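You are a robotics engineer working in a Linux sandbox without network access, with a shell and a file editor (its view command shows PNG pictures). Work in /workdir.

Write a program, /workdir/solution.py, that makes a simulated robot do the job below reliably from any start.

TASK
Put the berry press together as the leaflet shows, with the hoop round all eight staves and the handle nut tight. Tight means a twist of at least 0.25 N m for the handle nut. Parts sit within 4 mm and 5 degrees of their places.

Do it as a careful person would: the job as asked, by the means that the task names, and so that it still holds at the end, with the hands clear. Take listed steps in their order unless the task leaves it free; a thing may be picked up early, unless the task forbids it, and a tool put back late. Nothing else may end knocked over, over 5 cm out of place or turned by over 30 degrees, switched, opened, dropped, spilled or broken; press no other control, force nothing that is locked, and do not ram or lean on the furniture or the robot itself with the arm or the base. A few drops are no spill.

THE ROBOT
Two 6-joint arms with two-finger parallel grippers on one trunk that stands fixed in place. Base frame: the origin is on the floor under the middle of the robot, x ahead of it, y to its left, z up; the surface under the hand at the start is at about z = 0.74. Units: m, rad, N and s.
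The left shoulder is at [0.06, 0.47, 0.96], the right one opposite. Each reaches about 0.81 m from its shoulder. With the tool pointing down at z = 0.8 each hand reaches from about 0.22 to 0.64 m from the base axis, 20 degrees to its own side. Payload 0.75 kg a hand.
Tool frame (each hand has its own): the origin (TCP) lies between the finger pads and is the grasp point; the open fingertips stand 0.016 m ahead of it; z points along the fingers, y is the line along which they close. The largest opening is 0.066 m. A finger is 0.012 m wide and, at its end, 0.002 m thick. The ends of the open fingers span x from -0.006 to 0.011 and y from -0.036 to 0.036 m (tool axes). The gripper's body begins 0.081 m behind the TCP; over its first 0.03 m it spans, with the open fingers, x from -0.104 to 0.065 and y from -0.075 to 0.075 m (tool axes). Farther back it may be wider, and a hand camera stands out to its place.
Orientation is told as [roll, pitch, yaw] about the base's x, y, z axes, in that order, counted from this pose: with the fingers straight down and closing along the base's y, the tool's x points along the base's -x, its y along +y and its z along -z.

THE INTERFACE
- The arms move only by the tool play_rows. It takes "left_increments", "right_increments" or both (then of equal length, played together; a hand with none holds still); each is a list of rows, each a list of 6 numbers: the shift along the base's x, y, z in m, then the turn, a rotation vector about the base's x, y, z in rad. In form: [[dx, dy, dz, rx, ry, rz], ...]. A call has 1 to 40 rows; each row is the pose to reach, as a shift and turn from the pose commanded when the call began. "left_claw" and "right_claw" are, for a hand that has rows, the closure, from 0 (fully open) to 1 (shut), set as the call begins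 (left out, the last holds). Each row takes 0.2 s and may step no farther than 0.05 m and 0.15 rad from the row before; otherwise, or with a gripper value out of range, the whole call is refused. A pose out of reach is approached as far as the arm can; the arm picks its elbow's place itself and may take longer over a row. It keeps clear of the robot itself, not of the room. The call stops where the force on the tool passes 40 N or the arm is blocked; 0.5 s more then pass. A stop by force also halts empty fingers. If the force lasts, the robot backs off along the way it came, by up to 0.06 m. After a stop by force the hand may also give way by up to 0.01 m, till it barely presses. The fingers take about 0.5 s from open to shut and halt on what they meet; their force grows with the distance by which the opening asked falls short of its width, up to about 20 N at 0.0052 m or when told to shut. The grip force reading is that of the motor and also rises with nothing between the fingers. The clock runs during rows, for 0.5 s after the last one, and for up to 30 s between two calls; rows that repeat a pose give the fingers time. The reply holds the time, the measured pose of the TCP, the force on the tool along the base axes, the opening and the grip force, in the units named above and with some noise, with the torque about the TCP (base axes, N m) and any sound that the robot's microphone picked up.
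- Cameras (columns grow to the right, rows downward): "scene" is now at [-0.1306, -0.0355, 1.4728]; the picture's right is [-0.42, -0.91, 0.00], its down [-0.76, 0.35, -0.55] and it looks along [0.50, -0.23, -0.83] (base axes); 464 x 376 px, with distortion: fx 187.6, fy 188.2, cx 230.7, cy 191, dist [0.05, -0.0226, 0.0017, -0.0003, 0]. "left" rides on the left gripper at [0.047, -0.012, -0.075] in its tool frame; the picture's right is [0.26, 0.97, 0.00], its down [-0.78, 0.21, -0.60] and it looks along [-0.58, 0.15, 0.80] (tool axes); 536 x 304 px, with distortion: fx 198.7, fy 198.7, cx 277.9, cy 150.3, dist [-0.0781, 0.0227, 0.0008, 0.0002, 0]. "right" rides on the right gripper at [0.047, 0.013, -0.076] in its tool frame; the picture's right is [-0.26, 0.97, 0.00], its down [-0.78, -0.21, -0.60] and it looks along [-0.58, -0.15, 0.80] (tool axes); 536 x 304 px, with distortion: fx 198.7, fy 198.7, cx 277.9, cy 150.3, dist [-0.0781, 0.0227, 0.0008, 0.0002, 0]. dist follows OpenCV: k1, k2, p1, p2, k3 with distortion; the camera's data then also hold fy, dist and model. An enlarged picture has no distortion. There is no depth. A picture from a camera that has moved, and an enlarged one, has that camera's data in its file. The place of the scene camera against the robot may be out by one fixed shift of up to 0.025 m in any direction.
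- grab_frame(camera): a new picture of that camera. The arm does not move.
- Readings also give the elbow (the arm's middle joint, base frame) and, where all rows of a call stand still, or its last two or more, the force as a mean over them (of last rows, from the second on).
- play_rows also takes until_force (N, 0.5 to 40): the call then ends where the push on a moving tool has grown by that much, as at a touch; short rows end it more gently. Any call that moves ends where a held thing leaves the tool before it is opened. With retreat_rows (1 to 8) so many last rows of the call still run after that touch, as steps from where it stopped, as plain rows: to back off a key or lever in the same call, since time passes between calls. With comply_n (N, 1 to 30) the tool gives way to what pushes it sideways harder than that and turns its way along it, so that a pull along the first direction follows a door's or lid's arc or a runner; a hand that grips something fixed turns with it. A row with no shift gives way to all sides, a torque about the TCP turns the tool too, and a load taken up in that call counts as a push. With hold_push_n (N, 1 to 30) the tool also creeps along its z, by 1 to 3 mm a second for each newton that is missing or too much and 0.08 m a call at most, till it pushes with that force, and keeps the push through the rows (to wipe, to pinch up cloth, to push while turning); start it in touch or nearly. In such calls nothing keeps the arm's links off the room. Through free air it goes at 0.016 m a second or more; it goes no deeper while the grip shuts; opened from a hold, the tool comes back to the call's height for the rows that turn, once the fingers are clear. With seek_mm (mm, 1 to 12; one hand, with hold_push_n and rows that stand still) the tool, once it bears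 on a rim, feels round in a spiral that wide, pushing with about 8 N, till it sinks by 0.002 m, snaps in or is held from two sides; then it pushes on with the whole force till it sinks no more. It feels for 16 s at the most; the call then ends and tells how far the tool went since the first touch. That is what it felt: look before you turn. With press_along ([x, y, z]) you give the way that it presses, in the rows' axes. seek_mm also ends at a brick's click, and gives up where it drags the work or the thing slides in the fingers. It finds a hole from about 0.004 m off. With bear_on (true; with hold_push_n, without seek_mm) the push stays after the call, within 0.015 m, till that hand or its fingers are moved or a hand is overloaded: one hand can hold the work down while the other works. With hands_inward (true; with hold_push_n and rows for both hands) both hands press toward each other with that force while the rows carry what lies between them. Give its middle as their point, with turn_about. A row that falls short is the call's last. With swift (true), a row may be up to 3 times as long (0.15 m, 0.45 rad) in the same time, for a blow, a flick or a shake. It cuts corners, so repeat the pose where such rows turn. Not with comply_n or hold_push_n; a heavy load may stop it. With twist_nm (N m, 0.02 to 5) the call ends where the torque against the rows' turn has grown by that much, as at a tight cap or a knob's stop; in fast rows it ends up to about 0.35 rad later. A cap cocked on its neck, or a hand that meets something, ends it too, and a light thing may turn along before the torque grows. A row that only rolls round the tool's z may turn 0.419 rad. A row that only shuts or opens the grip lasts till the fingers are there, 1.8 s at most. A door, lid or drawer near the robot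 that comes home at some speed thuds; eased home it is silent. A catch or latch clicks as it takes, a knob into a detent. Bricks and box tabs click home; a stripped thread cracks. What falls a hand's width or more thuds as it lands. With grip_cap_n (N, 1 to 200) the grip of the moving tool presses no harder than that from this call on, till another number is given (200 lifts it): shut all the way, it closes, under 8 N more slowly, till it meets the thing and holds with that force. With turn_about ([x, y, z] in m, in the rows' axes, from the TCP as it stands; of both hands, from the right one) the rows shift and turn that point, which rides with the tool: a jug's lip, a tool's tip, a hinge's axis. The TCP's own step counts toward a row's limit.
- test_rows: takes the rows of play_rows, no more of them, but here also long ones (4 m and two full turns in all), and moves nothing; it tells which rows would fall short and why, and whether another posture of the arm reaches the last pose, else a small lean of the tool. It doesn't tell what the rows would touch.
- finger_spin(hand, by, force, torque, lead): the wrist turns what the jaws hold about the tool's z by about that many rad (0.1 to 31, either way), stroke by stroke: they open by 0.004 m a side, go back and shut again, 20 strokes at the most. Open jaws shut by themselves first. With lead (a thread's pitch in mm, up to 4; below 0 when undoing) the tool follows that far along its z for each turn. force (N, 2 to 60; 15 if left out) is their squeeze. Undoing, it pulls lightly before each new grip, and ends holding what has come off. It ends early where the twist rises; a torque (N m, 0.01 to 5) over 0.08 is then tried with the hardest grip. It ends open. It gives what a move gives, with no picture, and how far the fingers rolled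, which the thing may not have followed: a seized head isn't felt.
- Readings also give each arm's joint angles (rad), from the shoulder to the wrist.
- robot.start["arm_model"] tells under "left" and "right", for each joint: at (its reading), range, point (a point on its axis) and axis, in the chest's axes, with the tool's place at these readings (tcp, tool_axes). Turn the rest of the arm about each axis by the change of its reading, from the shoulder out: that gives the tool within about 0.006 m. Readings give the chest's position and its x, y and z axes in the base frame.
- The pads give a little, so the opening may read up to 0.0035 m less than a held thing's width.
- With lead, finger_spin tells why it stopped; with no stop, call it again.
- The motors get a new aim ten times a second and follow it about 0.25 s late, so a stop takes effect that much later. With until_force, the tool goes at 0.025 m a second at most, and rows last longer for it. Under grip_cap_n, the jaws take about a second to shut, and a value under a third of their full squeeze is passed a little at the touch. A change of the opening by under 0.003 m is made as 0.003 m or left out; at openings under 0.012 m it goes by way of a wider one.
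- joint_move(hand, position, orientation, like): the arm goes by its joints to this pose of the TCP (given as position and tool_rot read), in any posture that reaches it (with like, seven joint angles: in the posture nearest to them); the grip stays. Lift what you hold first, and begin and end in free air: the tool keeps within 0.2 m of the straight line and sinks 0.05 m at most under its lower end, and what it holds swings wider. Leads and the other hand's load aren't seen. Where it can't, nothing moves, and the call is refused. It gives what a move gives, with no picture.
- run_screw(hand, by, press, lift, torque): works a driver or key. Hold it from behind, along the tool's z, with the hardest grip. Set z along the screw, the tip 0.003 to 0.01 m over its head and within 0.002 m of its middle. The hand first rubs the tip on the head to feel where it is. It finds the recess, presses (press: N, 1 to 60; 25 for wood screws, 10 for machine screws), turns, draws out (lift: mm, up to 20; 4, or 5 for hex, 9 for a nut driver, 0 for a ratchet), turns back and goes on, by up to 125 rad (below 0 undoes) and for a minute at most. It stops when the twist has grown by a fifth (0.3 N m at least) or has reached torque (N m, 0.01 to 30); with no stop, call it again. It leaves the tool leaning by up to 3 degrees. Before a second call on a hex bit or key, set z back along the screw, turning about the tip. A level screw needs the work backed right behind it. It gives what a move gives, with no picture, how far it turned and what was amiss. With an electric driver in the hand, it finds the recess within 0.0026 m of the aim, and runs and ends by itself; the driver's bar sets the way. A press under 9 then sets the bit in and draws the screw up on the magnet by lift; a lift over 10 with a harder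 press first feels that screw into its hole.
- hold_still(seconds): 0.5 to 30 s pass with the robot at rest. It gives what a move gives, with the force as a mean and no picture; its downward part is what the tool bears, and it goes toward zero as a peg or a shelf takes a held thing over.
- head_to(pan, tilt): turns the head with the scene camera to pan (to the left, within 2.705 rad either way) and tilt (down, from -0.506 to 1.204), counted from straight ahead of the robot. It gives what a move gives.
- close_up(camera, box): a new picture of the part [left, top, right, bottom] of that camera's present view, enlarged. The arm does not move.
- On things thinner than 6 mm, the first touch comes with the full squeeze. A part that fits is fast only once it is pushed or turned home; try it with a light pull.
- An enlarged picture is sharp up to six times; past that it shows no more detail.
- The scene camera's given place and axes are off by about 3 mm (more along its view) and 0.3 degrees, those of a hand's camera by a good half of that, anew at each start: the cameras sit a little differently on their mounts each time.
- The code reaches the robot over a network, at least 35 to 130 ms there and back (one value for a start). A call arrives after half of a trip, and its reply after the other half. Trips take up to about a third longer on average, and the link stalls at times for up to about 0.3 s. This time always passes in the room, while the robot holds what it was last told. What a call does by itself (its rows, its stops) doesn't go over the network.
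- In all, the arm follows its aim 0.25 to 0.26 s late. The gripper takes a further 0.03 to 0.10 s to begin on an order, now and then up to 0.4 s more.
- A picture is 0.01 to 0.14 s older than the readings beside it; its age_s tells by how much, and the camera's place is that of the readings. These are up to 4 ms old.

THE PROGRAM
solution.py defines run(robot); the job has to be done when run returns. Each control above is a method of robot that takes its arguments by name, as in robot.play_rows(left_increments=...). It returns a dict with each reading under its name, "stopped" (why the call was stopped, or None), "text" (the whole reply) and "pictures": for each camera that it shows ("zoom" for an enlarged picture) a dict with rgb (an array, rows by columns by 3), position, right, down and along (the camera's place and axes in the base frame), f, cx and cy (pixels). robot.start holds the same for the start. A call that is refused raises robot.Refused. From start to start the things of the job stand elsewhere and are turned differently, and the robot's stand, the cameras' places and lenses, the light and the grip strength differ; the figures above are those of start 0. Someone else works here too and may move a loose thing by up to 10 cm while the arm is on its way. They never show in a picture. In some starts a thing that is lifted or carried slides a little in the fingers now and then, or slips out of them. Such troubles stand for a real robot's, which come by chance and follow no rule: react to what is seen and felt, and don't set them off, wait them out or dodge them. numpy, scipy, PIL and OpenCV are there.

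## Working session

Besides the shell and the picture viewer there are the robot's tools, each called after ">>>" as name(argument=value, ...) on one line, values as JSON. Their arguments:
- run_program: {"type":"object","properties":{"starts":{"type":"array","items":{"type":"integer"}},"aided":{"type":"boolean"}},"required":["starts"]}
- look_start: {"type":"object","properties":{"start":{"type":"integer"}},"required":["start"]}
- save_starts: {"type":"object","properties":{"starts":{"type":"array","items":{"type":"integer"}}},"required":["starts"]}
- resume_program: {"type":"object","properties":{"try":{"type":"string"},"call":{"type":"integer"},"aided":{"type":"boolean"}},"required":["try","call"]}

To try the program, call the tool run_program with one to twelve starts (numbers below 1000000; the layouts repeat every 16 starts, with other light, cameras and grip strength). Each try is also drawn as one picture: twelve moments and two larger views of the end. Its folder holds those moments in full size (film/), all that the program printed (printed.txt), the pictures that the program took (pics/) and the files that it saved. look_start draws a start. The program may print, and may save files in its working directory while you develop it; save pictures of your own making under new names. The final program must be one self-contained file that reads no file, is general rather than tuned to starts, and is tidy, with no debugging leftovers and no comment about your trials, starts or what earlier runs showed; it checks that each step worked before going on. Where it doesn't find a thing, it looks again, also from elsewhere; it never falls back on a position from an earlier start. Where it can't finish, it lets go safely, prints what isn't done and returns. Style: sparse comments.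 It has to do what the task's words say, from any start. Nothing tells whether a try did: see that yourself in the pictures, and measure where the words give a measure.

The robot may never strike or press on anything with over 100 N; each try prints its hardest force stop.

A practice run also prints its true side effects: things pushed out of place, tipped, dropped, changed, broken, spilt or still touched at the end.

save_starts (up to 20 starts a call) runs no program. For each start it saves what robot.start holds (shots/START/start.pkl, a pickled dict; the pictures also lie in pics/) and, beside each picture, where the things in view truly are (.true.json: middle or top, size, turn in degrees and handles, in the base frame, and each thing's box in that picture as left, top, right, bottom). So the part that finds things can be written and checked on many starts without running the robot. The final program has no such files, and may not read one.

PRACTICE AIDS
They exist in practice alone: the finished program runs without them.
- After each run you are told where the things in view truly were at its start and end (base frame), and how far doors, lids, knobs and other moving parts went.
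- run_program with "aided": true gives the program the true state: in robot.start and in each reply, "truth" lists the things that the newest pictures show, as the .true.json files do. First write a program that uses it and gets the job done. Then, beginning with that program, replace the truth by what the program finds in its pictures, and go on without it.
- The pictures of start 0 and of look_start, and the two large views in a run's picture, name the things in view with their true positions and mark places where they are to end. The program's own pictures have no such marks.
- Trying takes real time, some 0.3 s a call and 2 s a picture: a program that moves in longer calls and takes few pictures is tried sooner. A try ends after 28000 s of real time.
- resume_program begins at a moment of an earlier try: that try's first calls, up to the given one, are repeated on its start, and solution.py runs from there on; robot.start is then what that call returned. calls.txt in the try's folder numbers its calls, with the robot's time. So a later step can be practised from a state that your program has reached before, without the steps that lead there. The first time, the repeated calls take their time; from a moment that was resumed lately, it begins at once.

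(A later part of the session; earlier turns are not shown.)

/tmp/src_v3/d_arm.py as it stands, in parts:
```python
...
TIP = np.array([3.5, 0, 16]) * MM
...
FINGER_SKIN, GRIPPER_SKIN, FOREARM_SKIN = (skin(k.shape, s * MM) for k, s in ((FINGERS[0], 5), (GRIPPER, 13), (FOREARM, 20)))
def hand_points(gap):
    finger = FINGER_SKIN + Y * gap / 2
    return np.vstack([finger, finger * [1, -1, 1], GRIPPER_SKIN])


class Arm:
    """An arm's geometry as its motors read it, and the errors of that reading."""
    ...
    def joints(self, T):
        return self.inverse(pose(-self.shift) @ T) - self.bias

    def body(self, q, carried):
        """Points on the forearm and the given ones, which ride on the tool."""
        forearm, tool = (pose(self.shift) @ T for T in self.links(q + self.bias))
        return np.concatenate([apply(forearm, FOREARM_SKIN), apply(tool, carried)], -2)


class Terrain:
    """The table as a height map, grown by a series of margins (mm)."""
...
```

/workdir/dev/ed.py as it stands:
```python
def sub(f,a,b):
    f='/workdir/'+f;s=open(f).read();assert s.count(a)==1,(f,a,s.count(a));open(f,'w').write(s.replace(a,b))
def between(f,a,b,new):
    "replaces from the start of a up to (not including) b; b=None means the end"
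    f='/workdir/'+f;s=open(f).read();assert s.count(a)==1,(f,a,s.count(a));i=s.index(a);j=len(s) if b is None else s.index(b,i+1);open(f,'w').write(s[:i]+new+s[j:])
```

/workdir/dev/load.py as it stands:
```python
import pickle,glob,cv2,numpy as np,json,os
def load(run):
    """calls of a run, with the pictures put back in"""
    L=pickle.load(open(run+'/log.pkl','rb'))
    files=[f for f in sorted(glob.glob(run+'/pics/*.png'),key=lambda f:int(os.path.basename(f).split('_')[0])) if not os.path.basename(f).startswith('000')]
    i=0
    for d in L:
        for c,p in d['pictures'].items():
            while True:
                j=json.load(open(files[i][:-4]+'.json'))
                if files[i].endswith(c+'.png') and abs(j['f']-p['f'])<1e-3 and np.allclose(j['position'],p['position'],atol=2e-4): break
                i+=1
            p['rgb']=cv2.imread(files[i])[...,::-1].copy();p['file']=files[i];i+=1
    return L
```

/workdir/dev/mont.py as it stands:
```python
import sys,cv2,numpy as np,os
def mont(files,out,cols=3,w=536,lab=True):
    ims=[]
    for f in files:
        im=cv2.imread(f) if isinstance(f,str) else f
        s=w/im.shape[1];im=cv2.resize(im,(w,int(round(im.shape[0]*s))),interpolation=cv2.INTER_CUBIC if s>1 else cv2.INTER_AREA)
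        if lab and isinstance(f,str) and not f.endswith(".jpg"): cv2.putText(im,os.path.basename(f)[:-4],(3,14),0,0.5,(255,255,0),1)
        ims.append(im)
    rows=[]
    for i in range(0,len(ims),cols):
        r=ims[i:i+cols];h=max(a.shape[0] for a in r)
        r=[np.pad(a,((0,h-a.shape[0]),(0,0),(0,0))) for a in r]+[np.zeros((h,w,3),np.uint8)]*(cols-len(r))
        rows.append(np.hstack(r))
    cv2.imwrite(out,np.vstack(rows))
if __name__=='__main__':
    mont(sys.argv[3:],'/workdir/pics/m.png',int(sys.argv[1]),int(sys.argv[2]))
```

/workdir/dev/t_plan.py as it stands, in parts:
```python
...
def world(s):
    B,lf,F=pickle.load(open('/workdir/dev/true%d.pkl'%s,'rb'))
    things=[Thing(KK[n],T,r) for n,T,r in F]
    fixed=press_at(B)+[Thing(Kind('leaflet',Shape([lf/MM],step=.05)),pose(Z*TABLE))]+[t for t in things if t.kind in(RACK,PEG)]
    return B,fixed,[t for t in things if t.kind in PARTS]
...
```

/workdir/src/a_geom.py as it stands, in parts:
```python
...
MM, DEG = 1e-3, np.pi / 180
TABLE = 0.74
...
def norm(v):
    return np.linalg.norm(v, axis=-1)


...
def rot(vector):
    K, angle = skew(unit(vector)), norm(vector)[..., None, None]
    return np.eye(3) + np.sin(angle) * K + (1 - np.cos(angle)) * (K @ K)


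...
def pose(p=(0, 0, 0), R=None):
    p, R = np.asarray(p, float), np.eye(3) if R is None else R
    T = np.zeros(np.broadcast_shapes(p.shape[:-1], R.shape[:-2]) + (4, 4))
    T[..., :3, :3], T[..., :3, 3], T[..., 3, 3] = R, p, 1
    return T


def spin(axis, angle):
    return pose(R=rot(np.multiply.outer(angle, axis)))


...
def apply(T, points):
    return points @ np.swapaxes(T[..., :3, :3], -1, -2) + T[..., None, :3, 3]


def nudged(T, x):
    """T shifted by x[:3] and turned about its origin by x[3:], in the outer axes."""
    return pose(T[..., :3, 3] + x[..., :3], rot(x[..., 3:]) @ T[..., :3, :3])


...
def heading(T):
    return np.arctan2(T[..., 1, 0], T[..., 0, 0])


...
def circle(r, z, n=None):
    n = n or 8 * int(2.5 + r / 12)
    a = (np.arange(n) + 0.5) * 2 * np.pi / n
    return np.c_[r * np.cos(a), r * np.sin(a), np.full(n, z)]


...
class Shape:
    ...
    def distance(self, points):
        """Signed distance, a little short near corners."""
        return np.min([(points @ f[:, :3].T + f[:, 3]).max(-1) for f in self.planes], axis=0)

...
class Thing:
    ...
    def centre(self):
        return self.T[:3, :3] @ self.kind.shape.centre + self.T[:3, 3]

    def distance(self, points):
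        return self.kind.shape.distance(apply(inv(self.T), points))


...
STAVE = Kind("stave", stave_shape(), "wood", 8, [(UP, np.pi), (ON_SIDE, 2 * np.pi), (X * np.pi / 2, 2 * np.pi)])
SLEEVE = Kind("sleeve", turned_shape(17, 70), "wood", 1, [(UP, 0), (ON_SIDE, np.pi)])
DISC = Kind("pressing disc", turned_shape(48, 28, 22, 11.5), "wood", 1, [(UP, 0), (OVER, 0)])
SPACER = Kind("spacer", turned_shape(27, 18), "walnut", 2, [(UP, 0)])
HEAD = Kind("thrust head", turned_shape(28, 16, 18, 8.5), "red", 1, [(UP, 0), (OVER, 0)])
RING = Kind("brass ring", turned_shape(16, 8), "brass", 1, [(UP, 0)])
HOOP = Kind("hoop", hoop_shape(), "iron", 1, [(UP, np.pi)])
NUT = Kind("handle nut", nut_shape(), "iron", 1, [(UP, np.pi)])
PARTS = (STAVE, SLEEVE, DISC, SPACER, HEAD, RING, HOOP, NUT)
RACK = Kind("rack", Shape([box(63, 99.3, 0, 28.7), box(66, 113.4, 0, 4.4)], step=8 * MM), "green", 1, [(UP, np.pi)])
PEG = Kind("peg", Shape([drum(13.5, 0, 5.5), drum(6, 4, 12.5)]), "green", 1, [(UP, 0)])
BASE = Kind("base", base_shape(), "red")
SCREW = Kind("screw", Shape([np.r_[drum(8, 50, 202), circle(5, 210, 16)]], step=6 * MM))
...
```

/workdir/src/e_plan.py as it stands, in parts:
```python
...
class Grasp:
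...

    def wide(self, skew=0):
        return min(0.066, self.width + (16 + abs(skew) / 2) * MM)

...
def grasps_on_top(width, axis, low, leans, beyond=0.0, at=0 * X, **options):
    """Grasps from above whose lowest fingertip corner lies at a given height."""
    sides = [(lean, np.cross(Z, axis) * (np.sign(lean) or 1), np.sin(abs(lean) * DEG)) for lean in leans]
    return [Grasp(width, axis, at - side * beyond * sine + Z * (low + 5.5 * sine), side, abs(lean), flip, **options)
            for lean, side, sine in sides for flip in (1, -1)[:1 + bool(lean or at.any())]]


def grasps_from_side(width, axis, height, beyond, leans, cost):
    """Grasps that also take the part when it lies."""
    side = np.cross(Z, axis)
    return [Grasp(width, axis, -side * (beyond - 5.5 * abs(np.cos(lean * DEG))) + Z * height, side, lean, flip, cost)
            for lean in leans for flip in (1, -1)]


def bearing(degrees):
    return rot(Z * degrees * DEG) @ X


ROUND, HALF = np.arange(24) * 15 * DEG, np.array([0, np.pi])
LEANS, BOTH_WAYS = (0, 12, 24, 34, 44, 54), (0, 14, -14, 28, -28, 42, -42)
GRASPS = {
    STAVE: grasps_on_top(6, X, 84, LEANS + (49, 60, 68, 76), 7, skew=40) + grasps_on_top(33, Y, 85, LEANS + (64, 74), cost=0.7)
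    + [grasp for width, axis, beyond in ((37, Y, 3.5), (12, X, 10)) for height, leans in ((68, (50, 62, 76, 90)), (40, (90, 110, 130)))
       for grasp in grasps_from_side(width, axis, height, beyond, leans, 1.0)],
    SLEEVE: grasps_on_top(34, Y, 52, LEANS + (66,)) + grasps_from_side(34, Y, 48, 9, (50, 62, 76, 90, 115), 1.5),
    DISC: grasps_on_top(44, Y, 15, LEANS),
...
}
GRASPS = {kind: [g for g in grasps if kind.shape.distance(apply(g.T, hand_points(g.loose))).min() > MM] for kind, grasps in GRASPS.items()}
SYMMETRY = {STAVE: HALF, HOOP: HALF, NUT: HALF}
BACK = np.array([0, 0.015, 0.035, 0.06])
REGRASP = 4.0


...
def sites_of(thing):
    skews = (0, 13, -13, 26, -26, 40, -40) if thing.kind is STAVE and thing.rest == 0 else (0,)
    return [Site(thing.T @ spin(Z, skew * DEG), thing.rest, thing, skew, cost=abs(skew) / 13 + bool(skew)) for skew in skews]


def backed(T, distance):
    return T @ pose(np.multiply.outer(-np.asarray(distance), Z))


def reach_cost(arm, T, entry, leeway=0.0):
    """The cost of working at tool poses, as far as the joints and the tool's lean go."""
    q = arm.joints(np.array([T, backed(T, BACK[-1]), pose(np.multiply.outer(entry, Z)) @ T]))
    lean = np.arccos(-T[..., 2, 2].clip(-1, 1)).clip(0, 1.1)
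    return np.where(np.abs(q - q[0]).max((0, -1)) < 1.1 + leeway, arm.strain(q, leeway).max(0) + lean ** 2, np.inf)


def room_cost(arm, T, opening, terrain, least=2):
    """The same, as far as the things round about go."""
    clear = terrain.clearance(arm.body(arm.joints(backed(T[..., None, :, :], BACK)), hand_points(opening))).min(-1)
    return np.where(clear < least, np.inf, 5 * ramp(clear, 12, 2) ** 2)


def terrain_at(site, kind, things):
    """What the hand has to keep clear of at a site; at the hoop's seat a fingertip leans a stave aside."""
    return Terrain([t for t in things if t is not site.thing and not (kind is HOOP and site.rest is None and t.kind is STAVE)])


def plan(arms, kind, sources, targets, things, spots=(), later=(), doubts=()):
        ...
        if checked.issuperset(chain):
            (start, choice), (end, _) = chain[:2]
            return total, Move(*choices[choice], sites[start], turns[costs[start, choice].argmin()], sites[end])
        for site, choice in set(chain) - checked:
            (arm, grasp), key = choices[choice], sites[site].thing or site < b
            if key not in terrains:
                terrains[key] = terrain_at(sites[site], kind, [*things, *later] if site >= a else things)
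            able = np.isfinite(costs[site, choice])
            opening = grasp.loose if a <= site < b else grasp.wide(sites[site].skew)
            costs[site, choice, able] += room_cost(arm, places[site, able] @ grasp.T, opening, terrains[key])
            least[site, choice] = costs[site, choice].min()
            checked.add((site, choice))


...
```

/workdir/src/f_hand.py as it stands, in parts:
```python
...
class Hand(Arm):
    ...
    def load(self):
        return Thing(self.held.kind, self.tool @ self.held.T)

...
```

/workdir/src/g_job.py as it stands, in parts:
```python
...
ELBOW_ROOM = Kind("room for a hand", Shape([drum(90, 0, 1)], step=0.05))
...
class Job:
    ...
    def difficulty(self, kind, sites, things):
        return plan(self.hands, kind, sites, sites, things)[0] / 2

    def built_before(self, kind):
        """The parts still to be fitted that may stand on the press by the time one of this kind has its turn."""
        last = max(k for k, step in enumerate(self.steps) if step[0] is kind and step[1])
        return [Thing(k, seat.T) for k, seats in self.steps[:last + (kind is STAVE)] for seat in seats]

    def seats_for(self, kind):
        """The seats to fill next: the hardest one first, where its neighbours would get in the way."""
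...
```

```bash
cd /workdir; export OMP_NUM_THREADS=1 OPENBLAS_NUM_THREADS=1; cat >> dev/lib.py <<'E'
def loadck(path):
    "a Job from a dev checkpoint"
    N={k.name:k for k in PARTS+(RACK,PEG,BASE,SCREW,ELBOW_ROOM)};N.update({"g%s%d"%(k.name,i):g for k,gs in GRASPS.items() for i,g in enumerate(gs)})
    class Un(pickle.Unpickler):
        def persistent_load(s,k):
            if k=='robot': return None
            if k.startswith('img'): return np.zeros((*map(int,k[3:].split(',')),3),np.uint8)
            return globals()[k[3:]] if k.startswith('cls') else N.get(k)
    return Un(open('/workdir/runs/'+path,'rb')).load()[0]
E
cat > dev/t5.py <<'E'
from lib import *
job=loadck('023_start21/ck0072.pkl')
d='/workdir/runs/023_start21'
J=[(json.load(open(f)),f[:-4]+'png') for f in sorted(glob.glob(d+'/pics/*_zoom.json'),key=lambda f:int(f.split('/')[-1].split('_')[0]))][:16]
print([ (j[1].split('/')[-1],round(j[0]['f'])) for j in J]);print(J[0][0].keys())
im=cv2.imread(d+'/v0019_overview.jpg');print(im.shape)
cv2.imwrite('/workdir/pics/m.png',cv2.resize(im,None,fx=1300/im.shape[1],fy=1300/im.shape[1],interpolation=cv2.INTER_AREA))
E
cd dev; python3 t5.py; python3 - <<'E'
import json,glob
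t=json.load(open(glob.glob('/workdir/shots/5/pics/*scene.true.json')[0]))
for x in (t if isinstance(t,list) else t['things']):
    if 'stave' in x['name']: print(x['centre'],x.get('yaw'),x.get('tilt'))
E
```

```text
[('006_zoom.png', 221), ('007_zoom.png', 1118), ('008_zoom.png', 1117), ('009_zoom.png', 1119), ('010_zoom.png', 1106), ('011_zoom.png', 1103), ('012_zoom.png', 1105), ('013_zoom.png', 1086), ('014_zoom.png', 1086), ('015_zoom.png', 1088), ('016_zoom.png', 1095), ('017_zoom.png', 1095), ('018_zoom.png', 1112), ('019_zoom.png', 1109), ('020_zoom.png', 1118), ('024_zoom.png', 313)]
dict_keys(['position', 'right', 'down', 'along', 'f', 'cx', 'cy', 'age_s'])
(1926, 2393, 3)
[0.341, 0.052, 0.79] -178.0 0
[0.449, 0.231, 0.79] 46.0 0
[0.605, 0.205, 0.79] -102.0 0
[0.424, -0.107, 0.79] 162.0 0
[0.37, -0.035, 0.79] -113.0 0
[0.565, 0.01, 0.79] -129.0 0
[0.564, -0.165, 0.79] -72.0 0
[0.555, -0.211, 0.79] 93.0 0
```

View /workdir/pics/m.png

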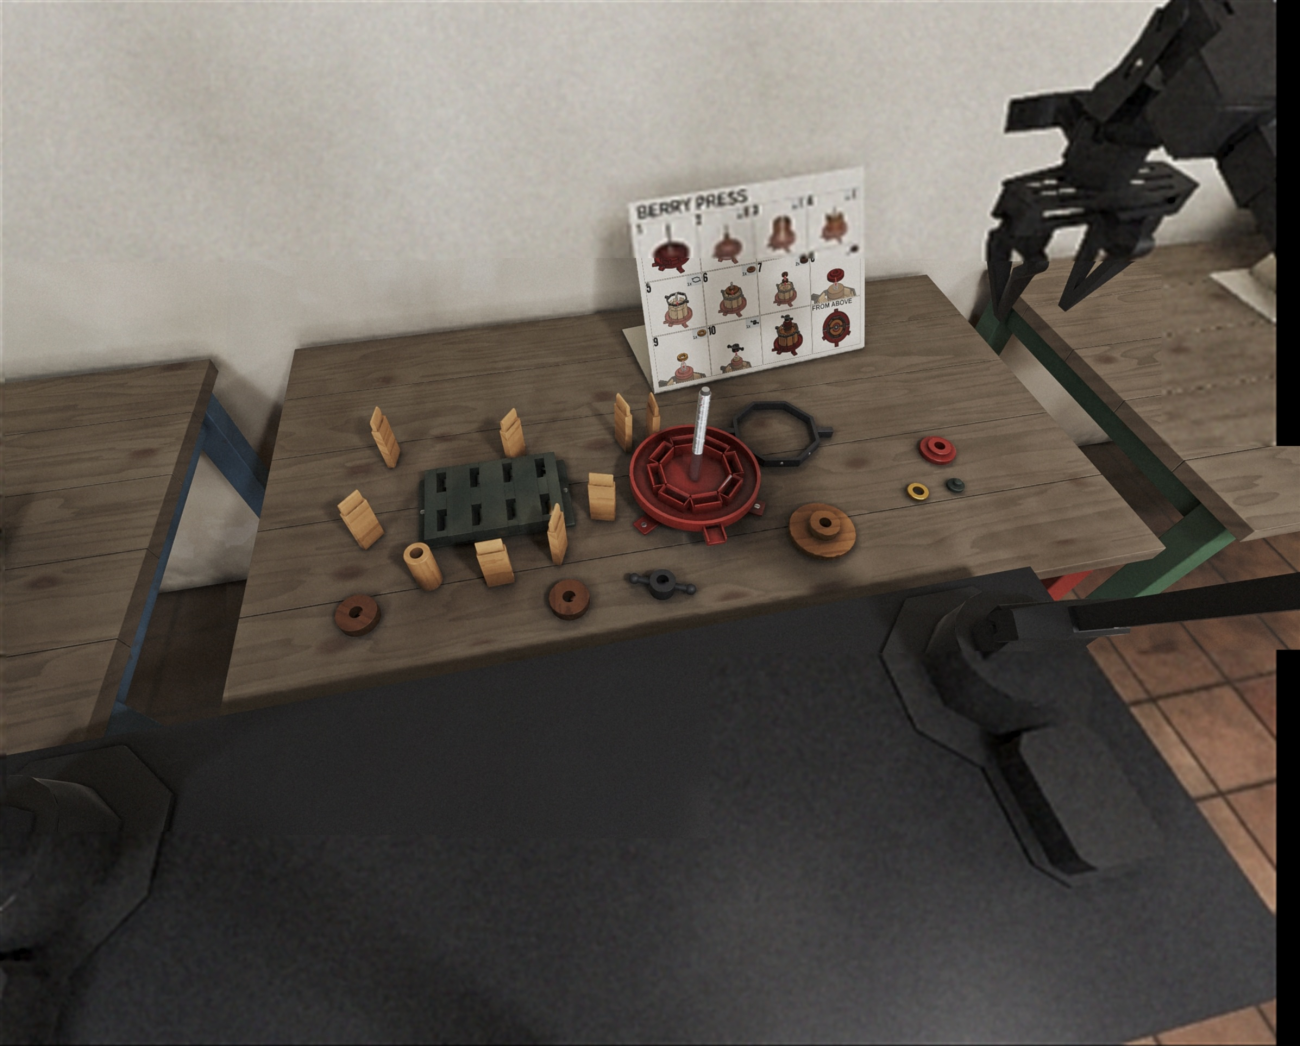

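```bash
cd /workdir/dev; export OMP_NUM_THREADS=1 OPENBLAS_NUM_THREADS=1; ls ../runs/023_start27/ck* | head -3; grep PICK ../runs/023_start27/log.txt | sed -E 's/ +/ /g' | cut -c1-130 | head -5; cat > t5.py <<'E'
from lib import *
f=sorted(glob.glob('/workdir/runs/023_start27/ck*'))[1]
job=loadck(f[14:]);print([ (h.bias/DEG,h.shift/MM) for h in job.hands])
for thing in job.loose:
    sites, fixed = sites_of(thing), job.press + job.fixed + job.placed
    later = job.difficulty(thing.kind, sites, fixed + job.built_before(thing.kind))
    if later>3: print(thing.kind.name,thing.centre,heading(thing.T)/DEG,later,job.difficulty(thing.kind, sites, fixed),job.difficulty(thing.kind, sites, job.things), job.difficulty(thing.kind, sites, []))
job=loadck('023_start27/ck0836.pkl');nut=[t for t in job.loose if t.kind is NUT][0];print(len(job.loose))
print(job.difficulty(NUT,sites_of(nut),job.things),job.difficulty(NUT,job.seats_for(NUT),job.things))
for h in job.hands:
  for g in GRASPS[NUT]:
    for t in HALF:
        T=nut.T@spin(Z,t)@g.T;c=reach_cost(h,T[None],np.array([.03]))[0]
        if np.isfinite(c): print(h.name,'w%.0f'%(g.width*1e3),'tilt %.0f'%np.degrees(np.arccos(-T[2,2])),'%.1f'%c,room_cost(h,T[None],g.wide(),Terrain([t for t in job.things if t is not nut])))
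E
python3 t5.py
```

```text
../runs/023_start27/ck0072.pkl
../runs/023_start27/ck0125.pkl
../runs/023_start27/ck0253.pkl
 188.9 #72 PICK sleeve left at [347.2 203.1 775. ] rest 0 w 34 tilt 44 skew 0 cost 2.4 to [514.6 -54.7 775.5] None real 784
 267.8 #125 PICK stave right at [338.5 -78.9 790. ] rest 0 w 6 tilt 49 skew 0 cost 1.6 to [572.6 -54.8 775.5] None real 924
 418.4 #253 PICK stave left at [449.6 411.7 790. ] rest 0 w 6 tilt 34 skew 0 cost 1.3 to [555.7 -13.8 775.5] None real 1177
 476.9 #293 PICK stave right at [358.9 -8.1 790. ] rest 0 w 6 tilt 34 skew 0 cost 0.8 to [555.6 -95.8 775.5] None real 1270
 528.4 #329 PICK stave left at [445.5 257. 790. ] rest 0 w 6 tilt 34 skew 0 cost 1.0 to [514.7 3.3 775.5] None real 1352
[(array([-1.22,  0.18,  0.66,  4.1 , -0.04,  1.94]), array([23.39, -8.66,  2.72])), (array([-1.03, -0.2 ,  0.55,  3.65,  0.35, -2.63]), array([23.39, -8.66,  2.72]))]
handle nut [ 0.62 -0.14  0.75] 28.99414726743417 inf inf inf 0.1811798946804968
1
inf 0.45213773727343537
right w34 tilt 24 0.2 [inf]
right w34 tilt 24 2.9 [inf]
right w34 tilt 34 1.4 [inf]
right w34 tilt 34 3.3 [inf]
right w35 tilt 24 0.7 [inf]
right w35 tilt 24 0.4 [inf]
right w35 tilt 34 0.4 [inf]
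right w35 tilt 34 0.4 [inf]
right w35 tilt 44 0.6 [inf]
right w35 tilt 44 0.6 [inf]
right w35 tilt 54 0.9 [inf]
right w35 tilt 12 6.7 [inf]
right w35 tilt 24 0.4 [inf]
right w35 tilt 24 0.2 [inf]
right w35 tilt 34 0.4 [inf]
right w35 tilt 34 0.4 [inf]
right w35 tilt 44 0.9 [inf]
right w35 tilt 44 0.9 [inf]
right w35 tilt 54 1.0 [inf]
```

```bash
cd /workdir/dev; export OMP_NUM_THREADS=1 OPENBLAS_NUM_THREADS=1; cat > t5.py <<'E'
from lib import *
job=loadck('023_start27/ck0836.pkl');nut=[t for t in job.loose if t.kind is NUT][0]
for o in job.press+job.fixed: print(o.kind.name,o.centre,job.difficulty(NUT,sites_of(nut),[o]))
print((job.fixed[0].kind.shape.corners[:,:2]/MM).round())
im=cv2.imread('/workdir/runs/023_start27/v0019_overview.jpg');h,w=im.shape[:2]
cv2.imwrite('/workdir/pics/m.png',cv2.resize(im[int(.05*h):int(.65*h),int(.1*w):int(.9*w)],None,fx=.55,fy=.55,interpolation=cv2.INTER_AREA))
E
python3 t5.py | tr '\n' ' ' | cut -c1-1500
```

```text
base [ 0.51 -0.05  0.77] inf screw [ 0.51 -0.05  0.87] 0.1806393515103564 leaflet [ 0.79 -0.35  0.89] 0.1806393515103564 rack [0.55 0.25 0.75] 0.1806393515103564 peg [ 0.45 -0.46  0.75] 0.1806393515103564 [[ 852. -499.]  [ 852. -159.]  [ 812. -155.]  [ 724. -155.]  [ 724. -171.]  [ 728. -199.]  [ 752. -343.]  [ 788. -539.]  [ 792. -551.]  [ 824. -551.]  [ 852. -499.]  [ 852. -159.]  [ 812. -155.]  [ 724. -155.]  [ 724. -171.]  [ 728. -199.]  [ 752. -343.]  [ 788. -539.]  [ 792. -551.]  [ 824. -551.]] 
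```

View /workdir/pics/m.png

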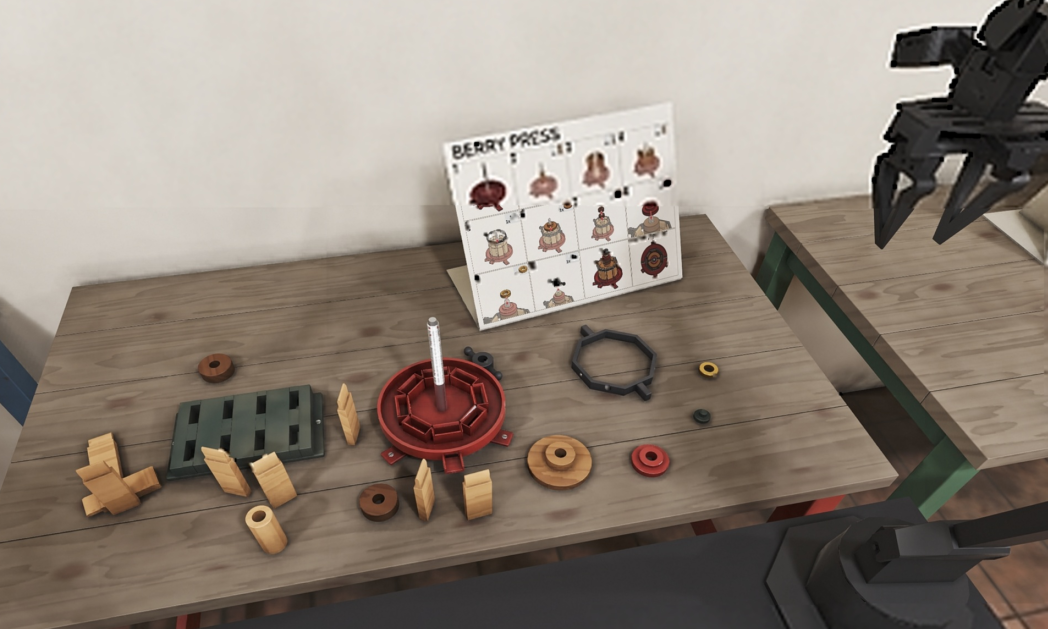

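```bash
cd /workdir/dev; export OMP_NUM_THREADS=1 OPENBLAS_NUM_THREADS=1; cat > t5.py <<'E'
from t_plan import *
im=np.full((620,1400,3),255,np.uint8);C={STAVE:(0,160,255),SLEEVE:(0,160,0),DISC:(200,0,200),SPACER:(30,60,120),HEAD:(0,0,255),RING:(0,220,220),HOOP:(0,0,0),NUT:(255,0,0)}
S={}
def px(p): return (int(700-p[1]*1000*.9),int(330-p[0]*1000*1.2*.9/1.2))
for s in range(16):
    B,fixed,loose=world(s);b=B[:3,3]
    for t in loose:
        d=t.centre-b;cv2.circle(im,px(d),6,C[t.kind],-1 if not t.rest else 1)
        gap=np.hypot(*(apply(t.T,t.kind.shape.points)-b)[:,:2].T).min()-.0975
        near=min(min(o.distance(apply(t.T,t.kind.shape.points))) for o in loose if o is not t)
        rk=fixed[3:][0] if fixed[3].kind is RACK else fixed[4]
        S.setdefault(t.kind.name,[]).append((gap,min(np.hypot(t.centre[0]-.06,abs(t.centre[1])-.47),9),t.centre[0],near,rk.distance(apply(t.T,t.kind.shape.points)).min()))
    print(s,(b[:2]/MM).round(),end=' ')
cv2.circle(im,px([0,0]),88,(0,0,255),1)
for k,v in S.items():
    v=np.array(v)/MM;print('\n',k,'gap to base',np.sort(v[:,0])[:3].round(),'reach',np.sort(v[:,1])[-3:].round(),'x',v[:,2].min().round(),v[:,2].max().round(),'near',np.sort(v[:,3])[:3].round(),'rack',np.sort(v[:,4])[:3].round(),end='')
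cv2.imwrite('/workdir/pics/m.png',im)
E
python3 t5.py
```

```text
0 [ 493. -299.] 1 [ 444. -150.] 2 [ 444. -150.] 3 [ 444. -349.] 4 [493.  -0.] 5 [ 443. -249.] 6 [ 444. -150.] 7 [ 444. -200.] 8 [ 445. -149.] 9 [ 493. -199.] 10 [ 443. -200.] 11 [493. -50.] 12 [ 494. -149.] 13 [ 493. -299.] 14 [ 444. -150.] 15 [ 494. -299.] 
 stave gap to base [0. 2. 3.] reach [763. 763. 766.] x 254.0 761.0 near [-5. -5. -3.] rack [ 1.  2. 11.]
 sleeve gap to base [31. 33. 35.] reach [595. 595. 673.] x 288.0 686.0 near [15. 25. 26.] rack [ 6.  8. 21.]
 pressing disc gap to base [17. 49. 55.] reach [521. 535. 659.] x 277.0 612.0 near [24. 32. 35.] rack [249. 297. 302.]
 spacer gap to base [ 7.  9. 31.] reach [681. 687. 701.] x 284.0 686.0 near [ 2. 19. 21.] rack [ 4.  5. 13.]
 thrust head gap to base [ 42. 179. 198.] reach [478. 535. 553.] x 273.0 579.0 near [32. 35. 45.] rack [282. 423. 452.]
 brass ring gap to base [228. 235. 235.] reach [462. 478. 497.] x 275.0 521.0 near [32. 35. 41.] rack [502. 511. 512.]
 hoop gap to base [18. 21. 23.] reach [523. 531. 563.] x 433.0 608.0 near [40. 49. 52.] rack [257. 298. 298.]
 handle nut gap to base [15. 21. 21.] reach [582. 638. 640.] x 270.0 679.0 near [18. 31. 32.] rack [ 7.  9. 16.]
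```

View /workdir/pics/m.png

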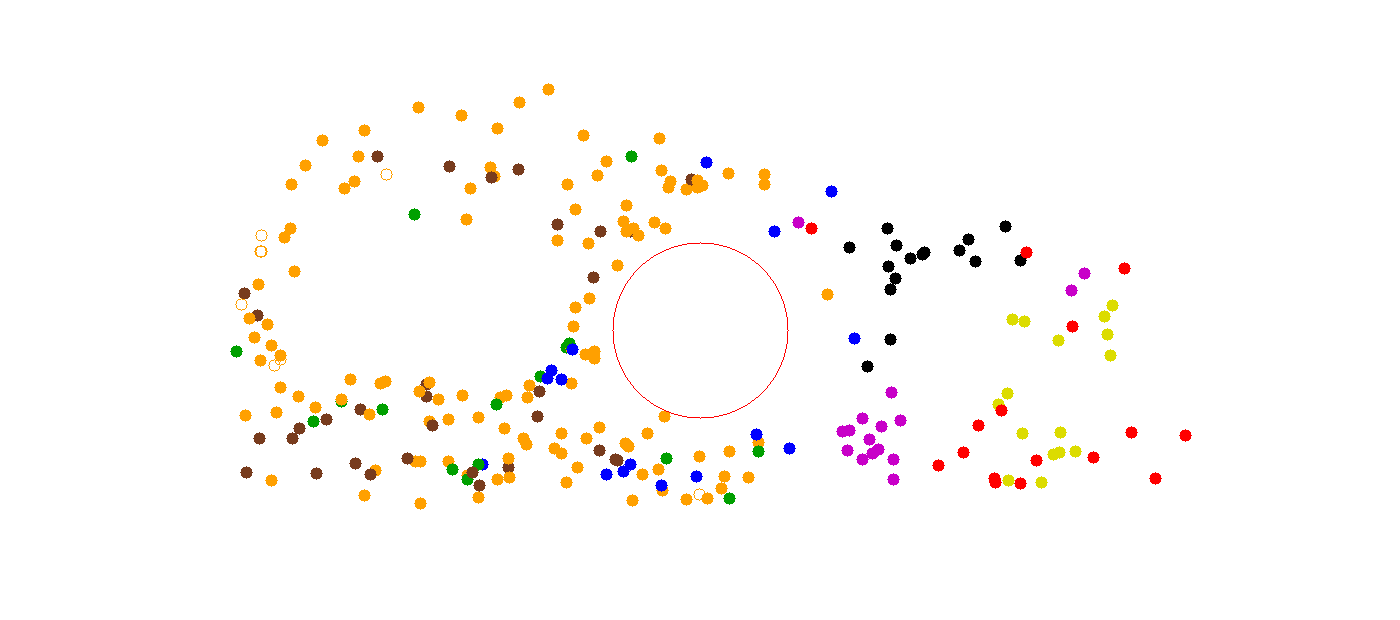

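```bash
cd /workdir/dev; export OMP_NUM_THREADS=1 OPENBLAS_NUM_THREADS=1; cat > t_cover.py <<'E'
from t_plan import *
W=[world(s) for s in range(16)]
REL={k:[t.centre-B[:3,3] for B,f,l in W for t in l if t.kind is k] for k in PARTS}
POOL={k:REL[k] for k in PARTS};POOL[SLEEVE]=POOL[SPACER]=REL[SLEEVE]+REL[SPACER]+REL[STAVE][::3];POOL[NUT]=REL[NUT]*3+REL[SPACER]
MAXR={STAVE:.768,SLEEVE:.70,SPACER:.705,NUT:.66,DISC:.66,HEAD:.66,RING:.66,HOOP:.62}
def sample(r,kind,B,things,jit=.025):
    while True:
        p=B[:3,3]+POOL[kind][r.integers(len(POOL[kind]))]+r.normal(0,jit,3);rest=int(kind is STAVE and r.random()<.06)*r.integers(1,3)
        t=Thing(kind,pose([p[0],p[1],TABLE],rot(Z*r.uniform(0,6.28)))@kind.rests[rest][0],rest);P=apply(t.T,kind.shape.points)
        if np.hypot(p[0]-.06,abs(p[1])-.47)>MAXR[kind]-.1*bool(rest) or p[0]<max(.255,B[0,3]-.205): continue
        if np.hypot(*(P-B[:3,3])[:,:2].T).min()<.0975+(.002 if kind is STAVE else .008): continue
        if min(min(o.distance(P).min(),t.distance(apply(o.T,o.kind.shape.points)).min()) for o in things)<.006: continue
        return t
def cover(s):
    B,fixed,loose=W[s%16];r=np.random.default_rng(s);job=Job.__new__(Job);job.hands=[Arm('left'),Arm('right')];out=[]
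    for h in job.hands: h.bias=r.uniform(-3,3,6)*DEG
    for kind in KINDS:
        t=sample(r,kind,B,fixed);c=job.difficulty(kind,sites_of(t),fixed)
        out.append((kind.name,c,'%s B %s rel %s rest %d reach %.0f free %.1f'%(kind.name,(B[:2,3]/MM).round(),((t.centre-B[:3,3])[:2]/MM).round(),t.rest,np.hypot(t.centre[0]-.06,abs(t.centre[1])-.47)/MM,job.difficulty(kind,sites_of(t),[])) if c==np.inf else ''))
    return out
KINDS=[STAVE,STAVE,SLEEVE,SPACER,SPACER,NUT,NUT,DISC,HEAD,HOOP]
if __name__=='__main__':
    R=sum(Pool(2).map(cover,range(int(sys.argv[1]))),[])
    for k in dict.fromkeys(KINDS): c=np.array([x[1] for x in R if x[0]==k.name]);print(k.name,len(c),'inf %.1f%%'%(100*np.mean(c==np.inf)),'>8: %.1f%%'%(100*np.mean(c>8)))
    if len(sys.argv)>2:
        for x in sorted(x[2] for x in R if x[2]): print(x)
E
time python3 t_cover.py 160 v
```

```text
stave 320 inf 0.9% >8: 1.6%
sleeve 160 inf 0.0% >8: 0.0%
spacer 320 inf 2.8% >8: 3.4%
handle nut 320 inf 0.3% >8: 0.3%
pressing disc 160 inf 0.0% >8: 0.0%
thrust head 160 inf 0.0% >8: 0.0%
hoop 160 inf 0.0% >8: 0.0%
handle nut B [ 493. -199.] rel [122.  85.] rest 0 reach 659 free 0.7
spacer B [ 443. -200.] rel [175.  10.] rest 0 reach 624 free 0.2
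spacer B [ 444. -150.] rel [158.  91.] rest 0 reach 681 free 0.6
spacer B [ 444. -200.] rel [115.  80.] rest 0 reach 609 free 0.2
spacer B [ 444. -349.] rel [153.  -9.] rest 0 reach 548 free 0.0
spacer B [ 493. -199.] rel [ 84. 136.] rest 0 reach 658 free 0.4
spacer B [ 493. -199.] rel [174.  72.] rest 0 reach 697 free 1.7
spacer B [ 494. -149.] rel [101.  89.] rest 0 reach 674 free 0.4
spacer B [ 494. -149.] rel [102. 109.] rest 0 reach 687 free 0.8
spacer B [493.  -0.] rel [100.  87.] rest 0 reach 657 free 0.4
stave B [ 445. -149.] rel [190. 316.] rest 1 reach 650 free inf
stave B [ 494. -149.] rel [134. 107.] rest 0 reach 711 free 1.4
stave B [493. -50.] rel [161.  43.] rest 0 reach 754 free 6.9
real	1m16.733s
user	2m10.903s
sys	0m17.147s
```

```bash
cd /workdir/dev; export OMP_NUM_THREADS=1 OPENBLAS_NUM_THREADS=1; cat > t_cover2.py <<'E'
from t_plan import *
W=[world(s) for s in range(16)]
def cover(s):
    B,fixed,loose=W[s];out=''
    for t in loose:
        cs=[];fs=[]
        for seed in range(12):
            r=np.random.default_rng(seed*16+s);job=Job.__new__(Job);job.hands=[Arm('left'),Arm('right')]
            for h in job.hands: h.bias=r.uniform(-3.5,3.5,6)*DEG
            u=Thing(t.kind,nudged(t.T,np.r_[r.normal(0,1.5,2)*MM,0,0,0,r.normal(0,1.5)*DEG]),t.rest)
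            cs.append(job.difficulty(t.kind,sites_of(u),fixed))
            if seed==1 and max(cs)<2.5: break
            if cs[-1]>8: fs.append(job.difficulty(t.kind,sites_of(u),[]))
        if max(cs)>6: out+='%d %s rel %s yaw %.0f rest %d reach %.0f %s free %s\n'%(s,t.kind.name,((t.centre-B[:3,3])[:2]/MM).round(),heading(t.T)/DEG,t.rest,np.hypot(t.centre[0]-.06,abs(t.centre[1])-.47)/MM,np.sort(cs).round(0),np.round(fs))
    return out
if __name__=='__main__': print(''.join(Pool(2).map(cover,[int(a) for a in sys.argv[1:]] or range(16),1)))
E
time python3 t_cover2.py
```

```text
2 spacer rel [109.  78.] yaw -1 rest 0 reach 634 [ 7.  8.  8.  9. 10. 12. 12. inf inf inf inf inf] free [0. 0. 0. 0. 0. 0. 0. 0. 0. 0. 0.]
4 stave rel [267. 168.] yaw 94 rest 0 reach 763 [ 6.  8.  8.  8.  8.  8.  9.  9.  9. 10. 10. 12.] free [ 9. 12.  9.  8.  9.  9.  9.  8.]
8 stave rel [253. 201.] yaw 92 rest 0 reach 763 [ 8.  8.  9. 10. 10. 11. 11. inf inf inf inf inf] free [11. 10. inf inf  9.  8. inf inf 11. inf 10.]
8 spacer rel [178. 202.] yaw -7 rest 0 reach 701 [ 3.  3.  3.  4.  4.  4.  5. inf inf inf inf inf] free [3. 3. 3. 3. 3.]
9 stave rel [161. 148.] yaw -8 rest 0 reach 727 [5. 6. 6. 6. 6. 6. 6. 7. 7. 7. 8. 9.] free [5. 5.]
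9 spacer rel [167.   9.] yaw -1 rest 0 reach 663 [4. 4. 4. 4. 4. 5. 5. 5. 6. 6. 7. 8.] free [0.]
11 handle nut rel [109. -83.] yaw 29 rest 0 reach 638 [ 4.  4.  4.  5.  5.  5.  5. inf inf inf inf inf] free [0. 0. 0. 0. 0.]
15 stave rel [222. 373.] yaw -176 rest 0 reach 766 [ 9.  9. 10. 10. 10. 10. 11. 13. inf inf inf inf] free [10. inf 11.  9. inf 10. inf inf 10. 13. 10.  9.]

real	0m40.933s
user	1m8.779s
sys	0m7.794s
```

```bash
cd /workdir; python3 - <<'E'
import pickle
s=pickle.load(open('shots/8/start.pkl','rb'));m=s['arm_model']['left']
for j in (m['joints'] if isinstance(m,dict) and 'joints' in m else m): print(j if not isinstance(j,dict) else (j['at'],j['range']))
E
grep -h "play" runs/023_start2[35]/log.txt | awk '{for(i=1;i<NF;i++) if($i=="q") print $(i+1), $(i+2)}' | sort -k2 -n | head -3; grep -h "   !" runs/02[13]_*/log.txt | sed -E 's/^.*! //; s/[0-9.]+/N/g' | cut -c1-150 | sort | uniq -c | sort -rn | head
```

```text
at
range
point
axis
slides
tcp
tool_axes
1.34 0.35
1.19 0.36
1.99 0.36
   5346 play_rows stopped in row N (right hand): the torque grew by the amount asked; the commanded pose is now the measured one
     47 play_rows stopped in row N (right hand): the held thing left the tool; the commanded pose is now the measured one
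      7 play_rows stopped in row N (right hand): the force on the tool passed its limit at N N (the readings are from after the stop); the commanded pose is n
      3 play_rows heard: thud, thud
      2 play_rows heard: thud
```

```bash
cd /workdir; python3 - <<'E'
import pickle
s=pickle.load(open('shots/8/start.pkl','rb'));m=s['arm_model']['left']
print(m['range'],m['at'])
E
grep -c "held thing left" runs/02[13]_*/log.txt | grep -v ":0"; grep -h -m3 -B3 -A3 "held thing left" runs/021_start*/log.txt | cut -c1-170 | head -24; grep "thud" runs/02[13]_*/log.txt | cut -c1-100
```

```text
[[-3.05433, 3.05433], [-1.81514, 1.22173], [0.0, 0.0], [0.03491, 3.10669], [-3.05433, 3.05433], [-1.8326, 2.19911], [-3.05433, 3.05433]] [1.04161, 0.16458, 0.0, 1.21841, 0.00052, 1.77954, 1.03865]
runs/021_start3/log.txt:47
1179.8 #888      play r 5 {'twist_nm': 0.5} err [-0.3 -2.4 10.3] [   3.7  -12.9 -166.7] q 1.66 1.30 F [-3.2  0.5  5. ] M -0.40 gap 36.7 STOP
1181.0 #889    ! play_rows stopped in row 3 (right hand): the torque grew by the amount asked; the commanded pose is now the measured one
1181.0 #889      play r 4 {'twist_nm': 0.5} err [-2.5 -3.1 11.5] [   4.2  -13.1 -173.4] q 1.66 1.31 F [-7.2 -1.6 -0.5] M -0.46 gap 35.6 STOP
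1185.4 #890    ! play_rows stopped in row 12 (right hand): the held thing left the tool; the commanded pose is now the measured one
1185.4 #890      play r 3 {'twist_nm': 0.5} err [-17.1  18.3   8.8] [ -3.9   4.8 101.1] q 1.66 1.34 F [-1.  -0.8 -0.5] M -0.10 gap 0.0 STOP
1189.4 #891      play r 2 {'twist_nm': 0.5} err [-15.5  22.7   5.9] [-0.4  2.   2.7] q 1.68 1.32 F [-11.9   6.1  10.2] M 0.17 gap 0.0 
1195.3 #892      play r 3  err [-10.4  14.8   0.6] [1.2 1.3 0.7] q 1.68 1.34 F [-23.8   8.6  11.1]  gap 36.7 
--
1367.5 #1034      play r 4 {'twist_nm': 0.5} err [-0.4 -2.3 11.5] [   4.5  -13.1 -167.5] q 1.67 1.29 F [-2.4 -0.2  5.5] M -0.40 gap 37.0 STOP
1368.7 #1035    ! play_rows stopped in row 3 (right hand): the torque grew by the amount asked; the commanded pose is now the measured one
1368.7 #1035      play r 3 {'twist_nm': 0.5} err [-2.6 -3.4 12.4] [   4.8  -13.6 -174.4] q 1.67 1.30 F [-5.  -0.4 -0.4] M -0.39 gap 35.8 STOP
1373.0 #1036    ! play_rows stopped in row 11 (right hand): the held thing left the tool; the commanded pose is now the measured one
1373.0 #1036      play r 2 {'twist_nm': 0.5} err [-18.3  17.8  10. ] [ -3.9   5.7 104. ] q 1.66 1.35 F [-0.3 -0.4  1.5] M -0.06 gap 0.0 STOP
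1377.7 #1037      play r 1 {'twist_nm': 0.5} err [-16.6  26.    7. ] [-0.4  2.4  3.2] q 1.67 1.33 F [-12.7   7.2  16.4] M 0.28 gap 0.0 
1383.7 #1038      play r 3  err [-10.5  14.7   0.6] [1.3 1.2 0.7] q 1.68 1.34 F [-24.2  10.2  19.3]  gap 36.1 
--
1438.9 #1081      play r 3 {'twist_nm': 0.5} err [ 0.5 -2.2 11.3] [   4.2  -13.3 -168. ] q 1.67 1.29 F [-3.6  0.   3.4] M -0.40 gap 36.7 STOP
1440.0 #1082    ! play_rows stopped in row 3 (right hand): the torque grew by the amount asked; the commanded pose is now the measured one
1440.0 #1082      play r 2 {'twist_nm': 0.5} err [-1.4 -3.  12.4] [   4.4  -13.7 -173.2] q 1.66 1.30 F [-1.9  0.3  1.9] M -0.46 gap 35.8 STOP
1444.6 #1083    ! play_rows stopped in row 12 (right hand): the held thing left the tool; the commanded pose is now the measured one
1444.6 #1083      play r 1 {'twist_nm': 0.5} err [-15.3  19.3   9.9] [-4.4  4.4 98.5] q 1.66 1.34 F [-2.4 -0.3 -0.6] M 0.00 gap 0.0 STOP
1450.6 #1084      play r 3  err [-11.7  -9.3   1.4] [-1.3  2.7 -0.7] q 1.68 1.38 F [-15.6  -7.   12.8]  gap 37.0 
1452.4 #1085      play r 6  err [11.8 10.  -5. ] [ 1.  -2.3  0.8] q 1.49 1.53 F [-1.5 -1.2 -6.3]  gap 42.3 
runs/021_start11/log.txt: 744.8 #604    ! play_rows heard: thud
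runs/021_start4/log.txt: 343.2 #258    ! play_rows heard: thud, thud
runs/021_start4/log.txt: 406.7 #307    ! play_rows heard: thud
runs/021_start4/log.txt: 466.9 #355    ! play_rows heard: thud, thud
runs/021_start4/log.txt: 583.6 #460    ! play_rows heard: thud, thud
```

```bash
cd /workdir/dev; export OMP_NUM_THREADS=1 OPENBLAS_NUM_THREADS=1; cat > t5.py <<'E'
from t_plan import *
for s,kind,rel in ((2,SPACER,(109,78)),(8,SPACER,(178,202)),(9,SPACER,(167,9)),(11,NUT,(109,-83))):
    B,fixed,loose=world(s);t=min(loose,key=lambda t:norm((t.centre-B[:3,3])[:2]/MM-rel));hands=[Arm('left'),Arm('right')];res=[]
    for h in hands:
        for g in GRASPS[kind]:
            T=t.T@spin(Z,SYMMETRY.get(kind,ROUND))@g.T;c=reach_cost(h,T,np.full(len(T),.03))
            for k in np.flatnonzero(c<12):
                hp=hand_points(g.wide());P=h.body(h.joints(backed(T[k],BACK)),hp);best=None
                for o in fixed:
                    d=o.distance(P.reshape(-1,3)).reshape(P.shape[:2]);i=np.unravel_index(d.argmin(),d.shape)
                    if best is None or d[i]<best[0]: j=i[1]-len(FOREARM_SKIN);best=(d[i],o.kind.name,i[0],'forearm' if j<0 else (hp[j]/MM).round())
                res.append((round(best[0]/MM,1),h.name,'w%.0f tilt %.0f tipz %.0f cost %.1f'%(g.width/MM,np.degrees(np.arccos(-T[k,2,2])),(g.T@np.r_[TIP,1])[2]/MM,c[k]),*best[1:]))
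    print(s,kind.name)
    for r in sorted(res,key=lambda r:-r[0])[:4]: print('  ',*r)
E
python3 t5.py
```

```text
2 spacer
   4.4 right w54 tilt 12 tipz 5 cost 6.0 screw 0 forearm
   -1.2 right w54 tilt 12 tipz 5 cost 5.5 screw 0 [-109.    9.  -92.]
   -3.1 right w54 tilt 12 tipz 5 cost 5.0 base 0 [-19.  38. -32.]
   -3.1 right w54 tilt 24 tipz 6 cost 0.2 screw 3 [  61.   18. -109.]
8 spacer
   12.1 left w54 tilt 34 tipz 11 cost 5.8 rack 0 [ 72. -33. -66.]
   12.1 left w54 tilt 34 tipz 11 cost 3.8 rack 0 [ 72. -33. -66.]
   12.1 left w54 tilt 34 tipz 11 cost 5.5 rack 0 [ 72. -33. -66.]
   8.1 left w54 tilt 34 tipz 7 cost 4.1 rack 0 [ 72. -33. -66.]
9 spacer
   5.9 right w54 tilt 24 tipz 10 cost 2.8 base 0 [ 22.  53. -43.]
   2.4 right w54 tilt 24 tipz 6 cost 2.9 base 0 [ 27.  53. -45.]
   2.2 right w54 tilt 24 tipz 10 cost 1.6 base 0 [-20. -56. -36.]
   1.3 right w54 tilt 24 tipz 10 cost 2.0 base 0 [ 72.  18. -66.]
11 handle nut
   2.8 right w35 tilt 54 tipz 15 cost 0.9 base 0 [-12.  45. -26.]
   2.2 right w35 tilt 44 tipz 15 cost 0.7 base 0 [ 14. -45. -26.]
   1.7 right w35 tilt 44 tipz 15 cost 0.7 base 0 [ -6.  45. -26.]
   1.2 right w35 tilt 34 tipz 14 cost 0.4 base 0 [  8. -45. -26.]
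```

```bash
cd /workdir/dev; export OMP_NUM_THREADS=1 OPENBLAS_NUM_THREADS=1; cp -r ../src /tmp/src_v4; python3 - <<'E'
from ed import *
f='src/e_plan.py'
sub(f,'''def grasps_from_side(width, axis, height, beyond, leans, cost):''','''def grasps_from_side(width, axis, height, beyond, leans, **options):''')
sub(f,'''side, lean, flip, cost)
            for lean in leans for flip in (1, -1)]''','''side, lean, flip, **options)
            for lean in leans for flip in (1, -1)]''')
between(f,'LEANS, BOTH_WAYS =','GRASPS = {kind:','''LEANS = (0, 10, 18, 24, 30, 35, 40, 46, 54)
GRASPS = {
    STAVE: grasps_on_top(6, X, 84, LEANS + (60, 68, 76), 7, skew=40) + grasps_on_top(33, Y, 85, LEANS + (64, 74), cost=0.7)
    + [grasp for width, axis, beyond in ((37, Y, 3.5), (12, X, 10)) for height, leans in ((68, (50, 62, 76, 90)), (40, (90, 110, 130)))
       for grasp in grasps_from_side(width, axis, height, beyond, leans, cost=1.0)]
    # At the edge of reach: by the near half alone, or across a diagonal.
    + grasps_from_side(12, X, 71, 2, (62, 70, 78), cost=3, skew=40)
    + [grasp for a in (72, 108) for grasp in grasps_from_side(39, bearing(a), 70, 8, (62, 70, 78), cost=4)],
    SLEEVE: grasps_on_top(34, Y, 52, LEANS + (66,)) + grasps_from_side(34, Y, 48, 9, (50, 62, 76, 90, 115), cost=1.5),
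    DISC: grasps_on_top(44, Y, 15, LEANS),
    SPACER: grasps_on_top(54, Y, 4, LEANS) + grasps_on_top(54, Y, 8, LEANS[1:], cost=0.7),
    HEAD: grasps_on_top(36, Y, 10.5, LEANS) + grasps_on_top(56, Y, 2.5, LEANS, cost=0.5),
    RING: grasps_on_top(32, Y, 2, LEANS),
    # A finger on a lug's end and one inside hold the hoop level.
    HOOP: grasps_on_top(33.5, X, 7, (0, 14, -14, 28, -28, 42, -42), at=X * 78.75),
    NUT: grasps_on_top(34, Y, 7, LEANS) + [grasp for a in (60, 120) for grasp in grasps_on_top(35, bearing(a), 11, LEANS, cost=1.5)],
}
''')
sub(f,'''def terrain_at(''','''def room_to_take(arm, T, grasp, skew, terrain):
    """The same for fingers opened wide, and opened only as far as need be."""
    return np.array([room_cost(arm, T, grasp.wide(skew, spare), terrain) + cost for spare, cost in SPARE.items()])


def terrain_at(''')
sub(f,'''REGRASP = 4.0
''','''SPARE = {16: 0.0, 8: 4.0}  # mm by which the jaws open wider than the part, and the cost of it
REGRASP = 4.0
''')
sub(f,'''    def wide(self, skew=0):
        return min(0.066, self.width + (16 + abs(skew) / 2) * MM)''','''    def wide(self, skew=0, spare=16):
        return min(0.066, self.width + (spare + abs(skew) / 2) * MM)''')
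sub(f,'''            opening = grasp.loose if a <= site < b else grasp.wide(sites[site].skew)
            costs[site, choice, able] += room_cost(arm, places[site, able] @ grasp.T, opening, terrains[key])
''','''            tools, terrain = places[site, able] @ grasp.T, terrains[key]
            costs[site, choice, able] += (room_cost(arm, tools, grasp.loose, terrain) if a <= site < b
                                          else room_to_take(arm, tools, grasp, sites[site].skew, terrain).min(0))
''')
E
time python3 t_cover2.py; python3 -c "
from lib import *
print({k.name:len(v) for k,v in GRASPS.items()})"
```

```text
2 spacer rel [109.  78.] yaw -1 rest 0 reach 634 [ 5.  5.  5.  6.  6.  6. 13. inf inf inf inf inf] free [0. 0. 0. 0. 0. 0.]
4 stave rel [267. 168.] yaw 94 rest 0 reach 763 [ 6.  8.  8.  8.  8.  8.  9.  9.  9. 10. 10. 12.] free [ 9. 12.  9.  8.  9.  9.  9.  8.]
8 stave rel [253. 201.] yaw 92 rest 0 reach 763 [ 8.  8.  9. 10. 10. 11. 11. inf inf inf inf inf] free [11. 10. inf inf  9.  8. inf inf 11. inf 10.]
8 spacer rel [178. 202.] yaw -7 rest 0 reach 701 [ 2.  3.  3.  4.  4.  4.  4.  5. inf inf inf inf] free [3. 3. 3. 3.]
9 stave rel [161. 148.] yaw -8 rest 0 reach 727 [4. 4. 4. 4. 5. 5. 5. 5. 5. 6. 6. 7.] free []
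9 spacer rel [167.   9.] yaw -1 rest 0 reach 663 [4. 4. 4. 4. 4. 5. 5. 5. 6. 6. 7. 8.] free [0.]
11 handle nut rel [109. -83.] yaw 29 rest 0 reach 638 [4. 4. 4. 5. 5. 5. 5. 7. 7. 7. 7. 8.] free []
15 stave rel [222. 373.] yaw -176 rest 0 reach 766 [ 9.  9.  9. 10. 10. 10. 11. 13. inf inf inf inf] free [10. inf 11.  9. inf  9. inf inf 10. 13. 10.  9.]

{'stave': 90, 'sleeve': 29, 'pressing disc': 17, 'spacer': 33, 'thrust head': 34, 'brass ring': 17, 'hoop': 14, 'handle nut': 49}
real	0m58.093s
user	1m42.410s
sys	0m8.165s
```

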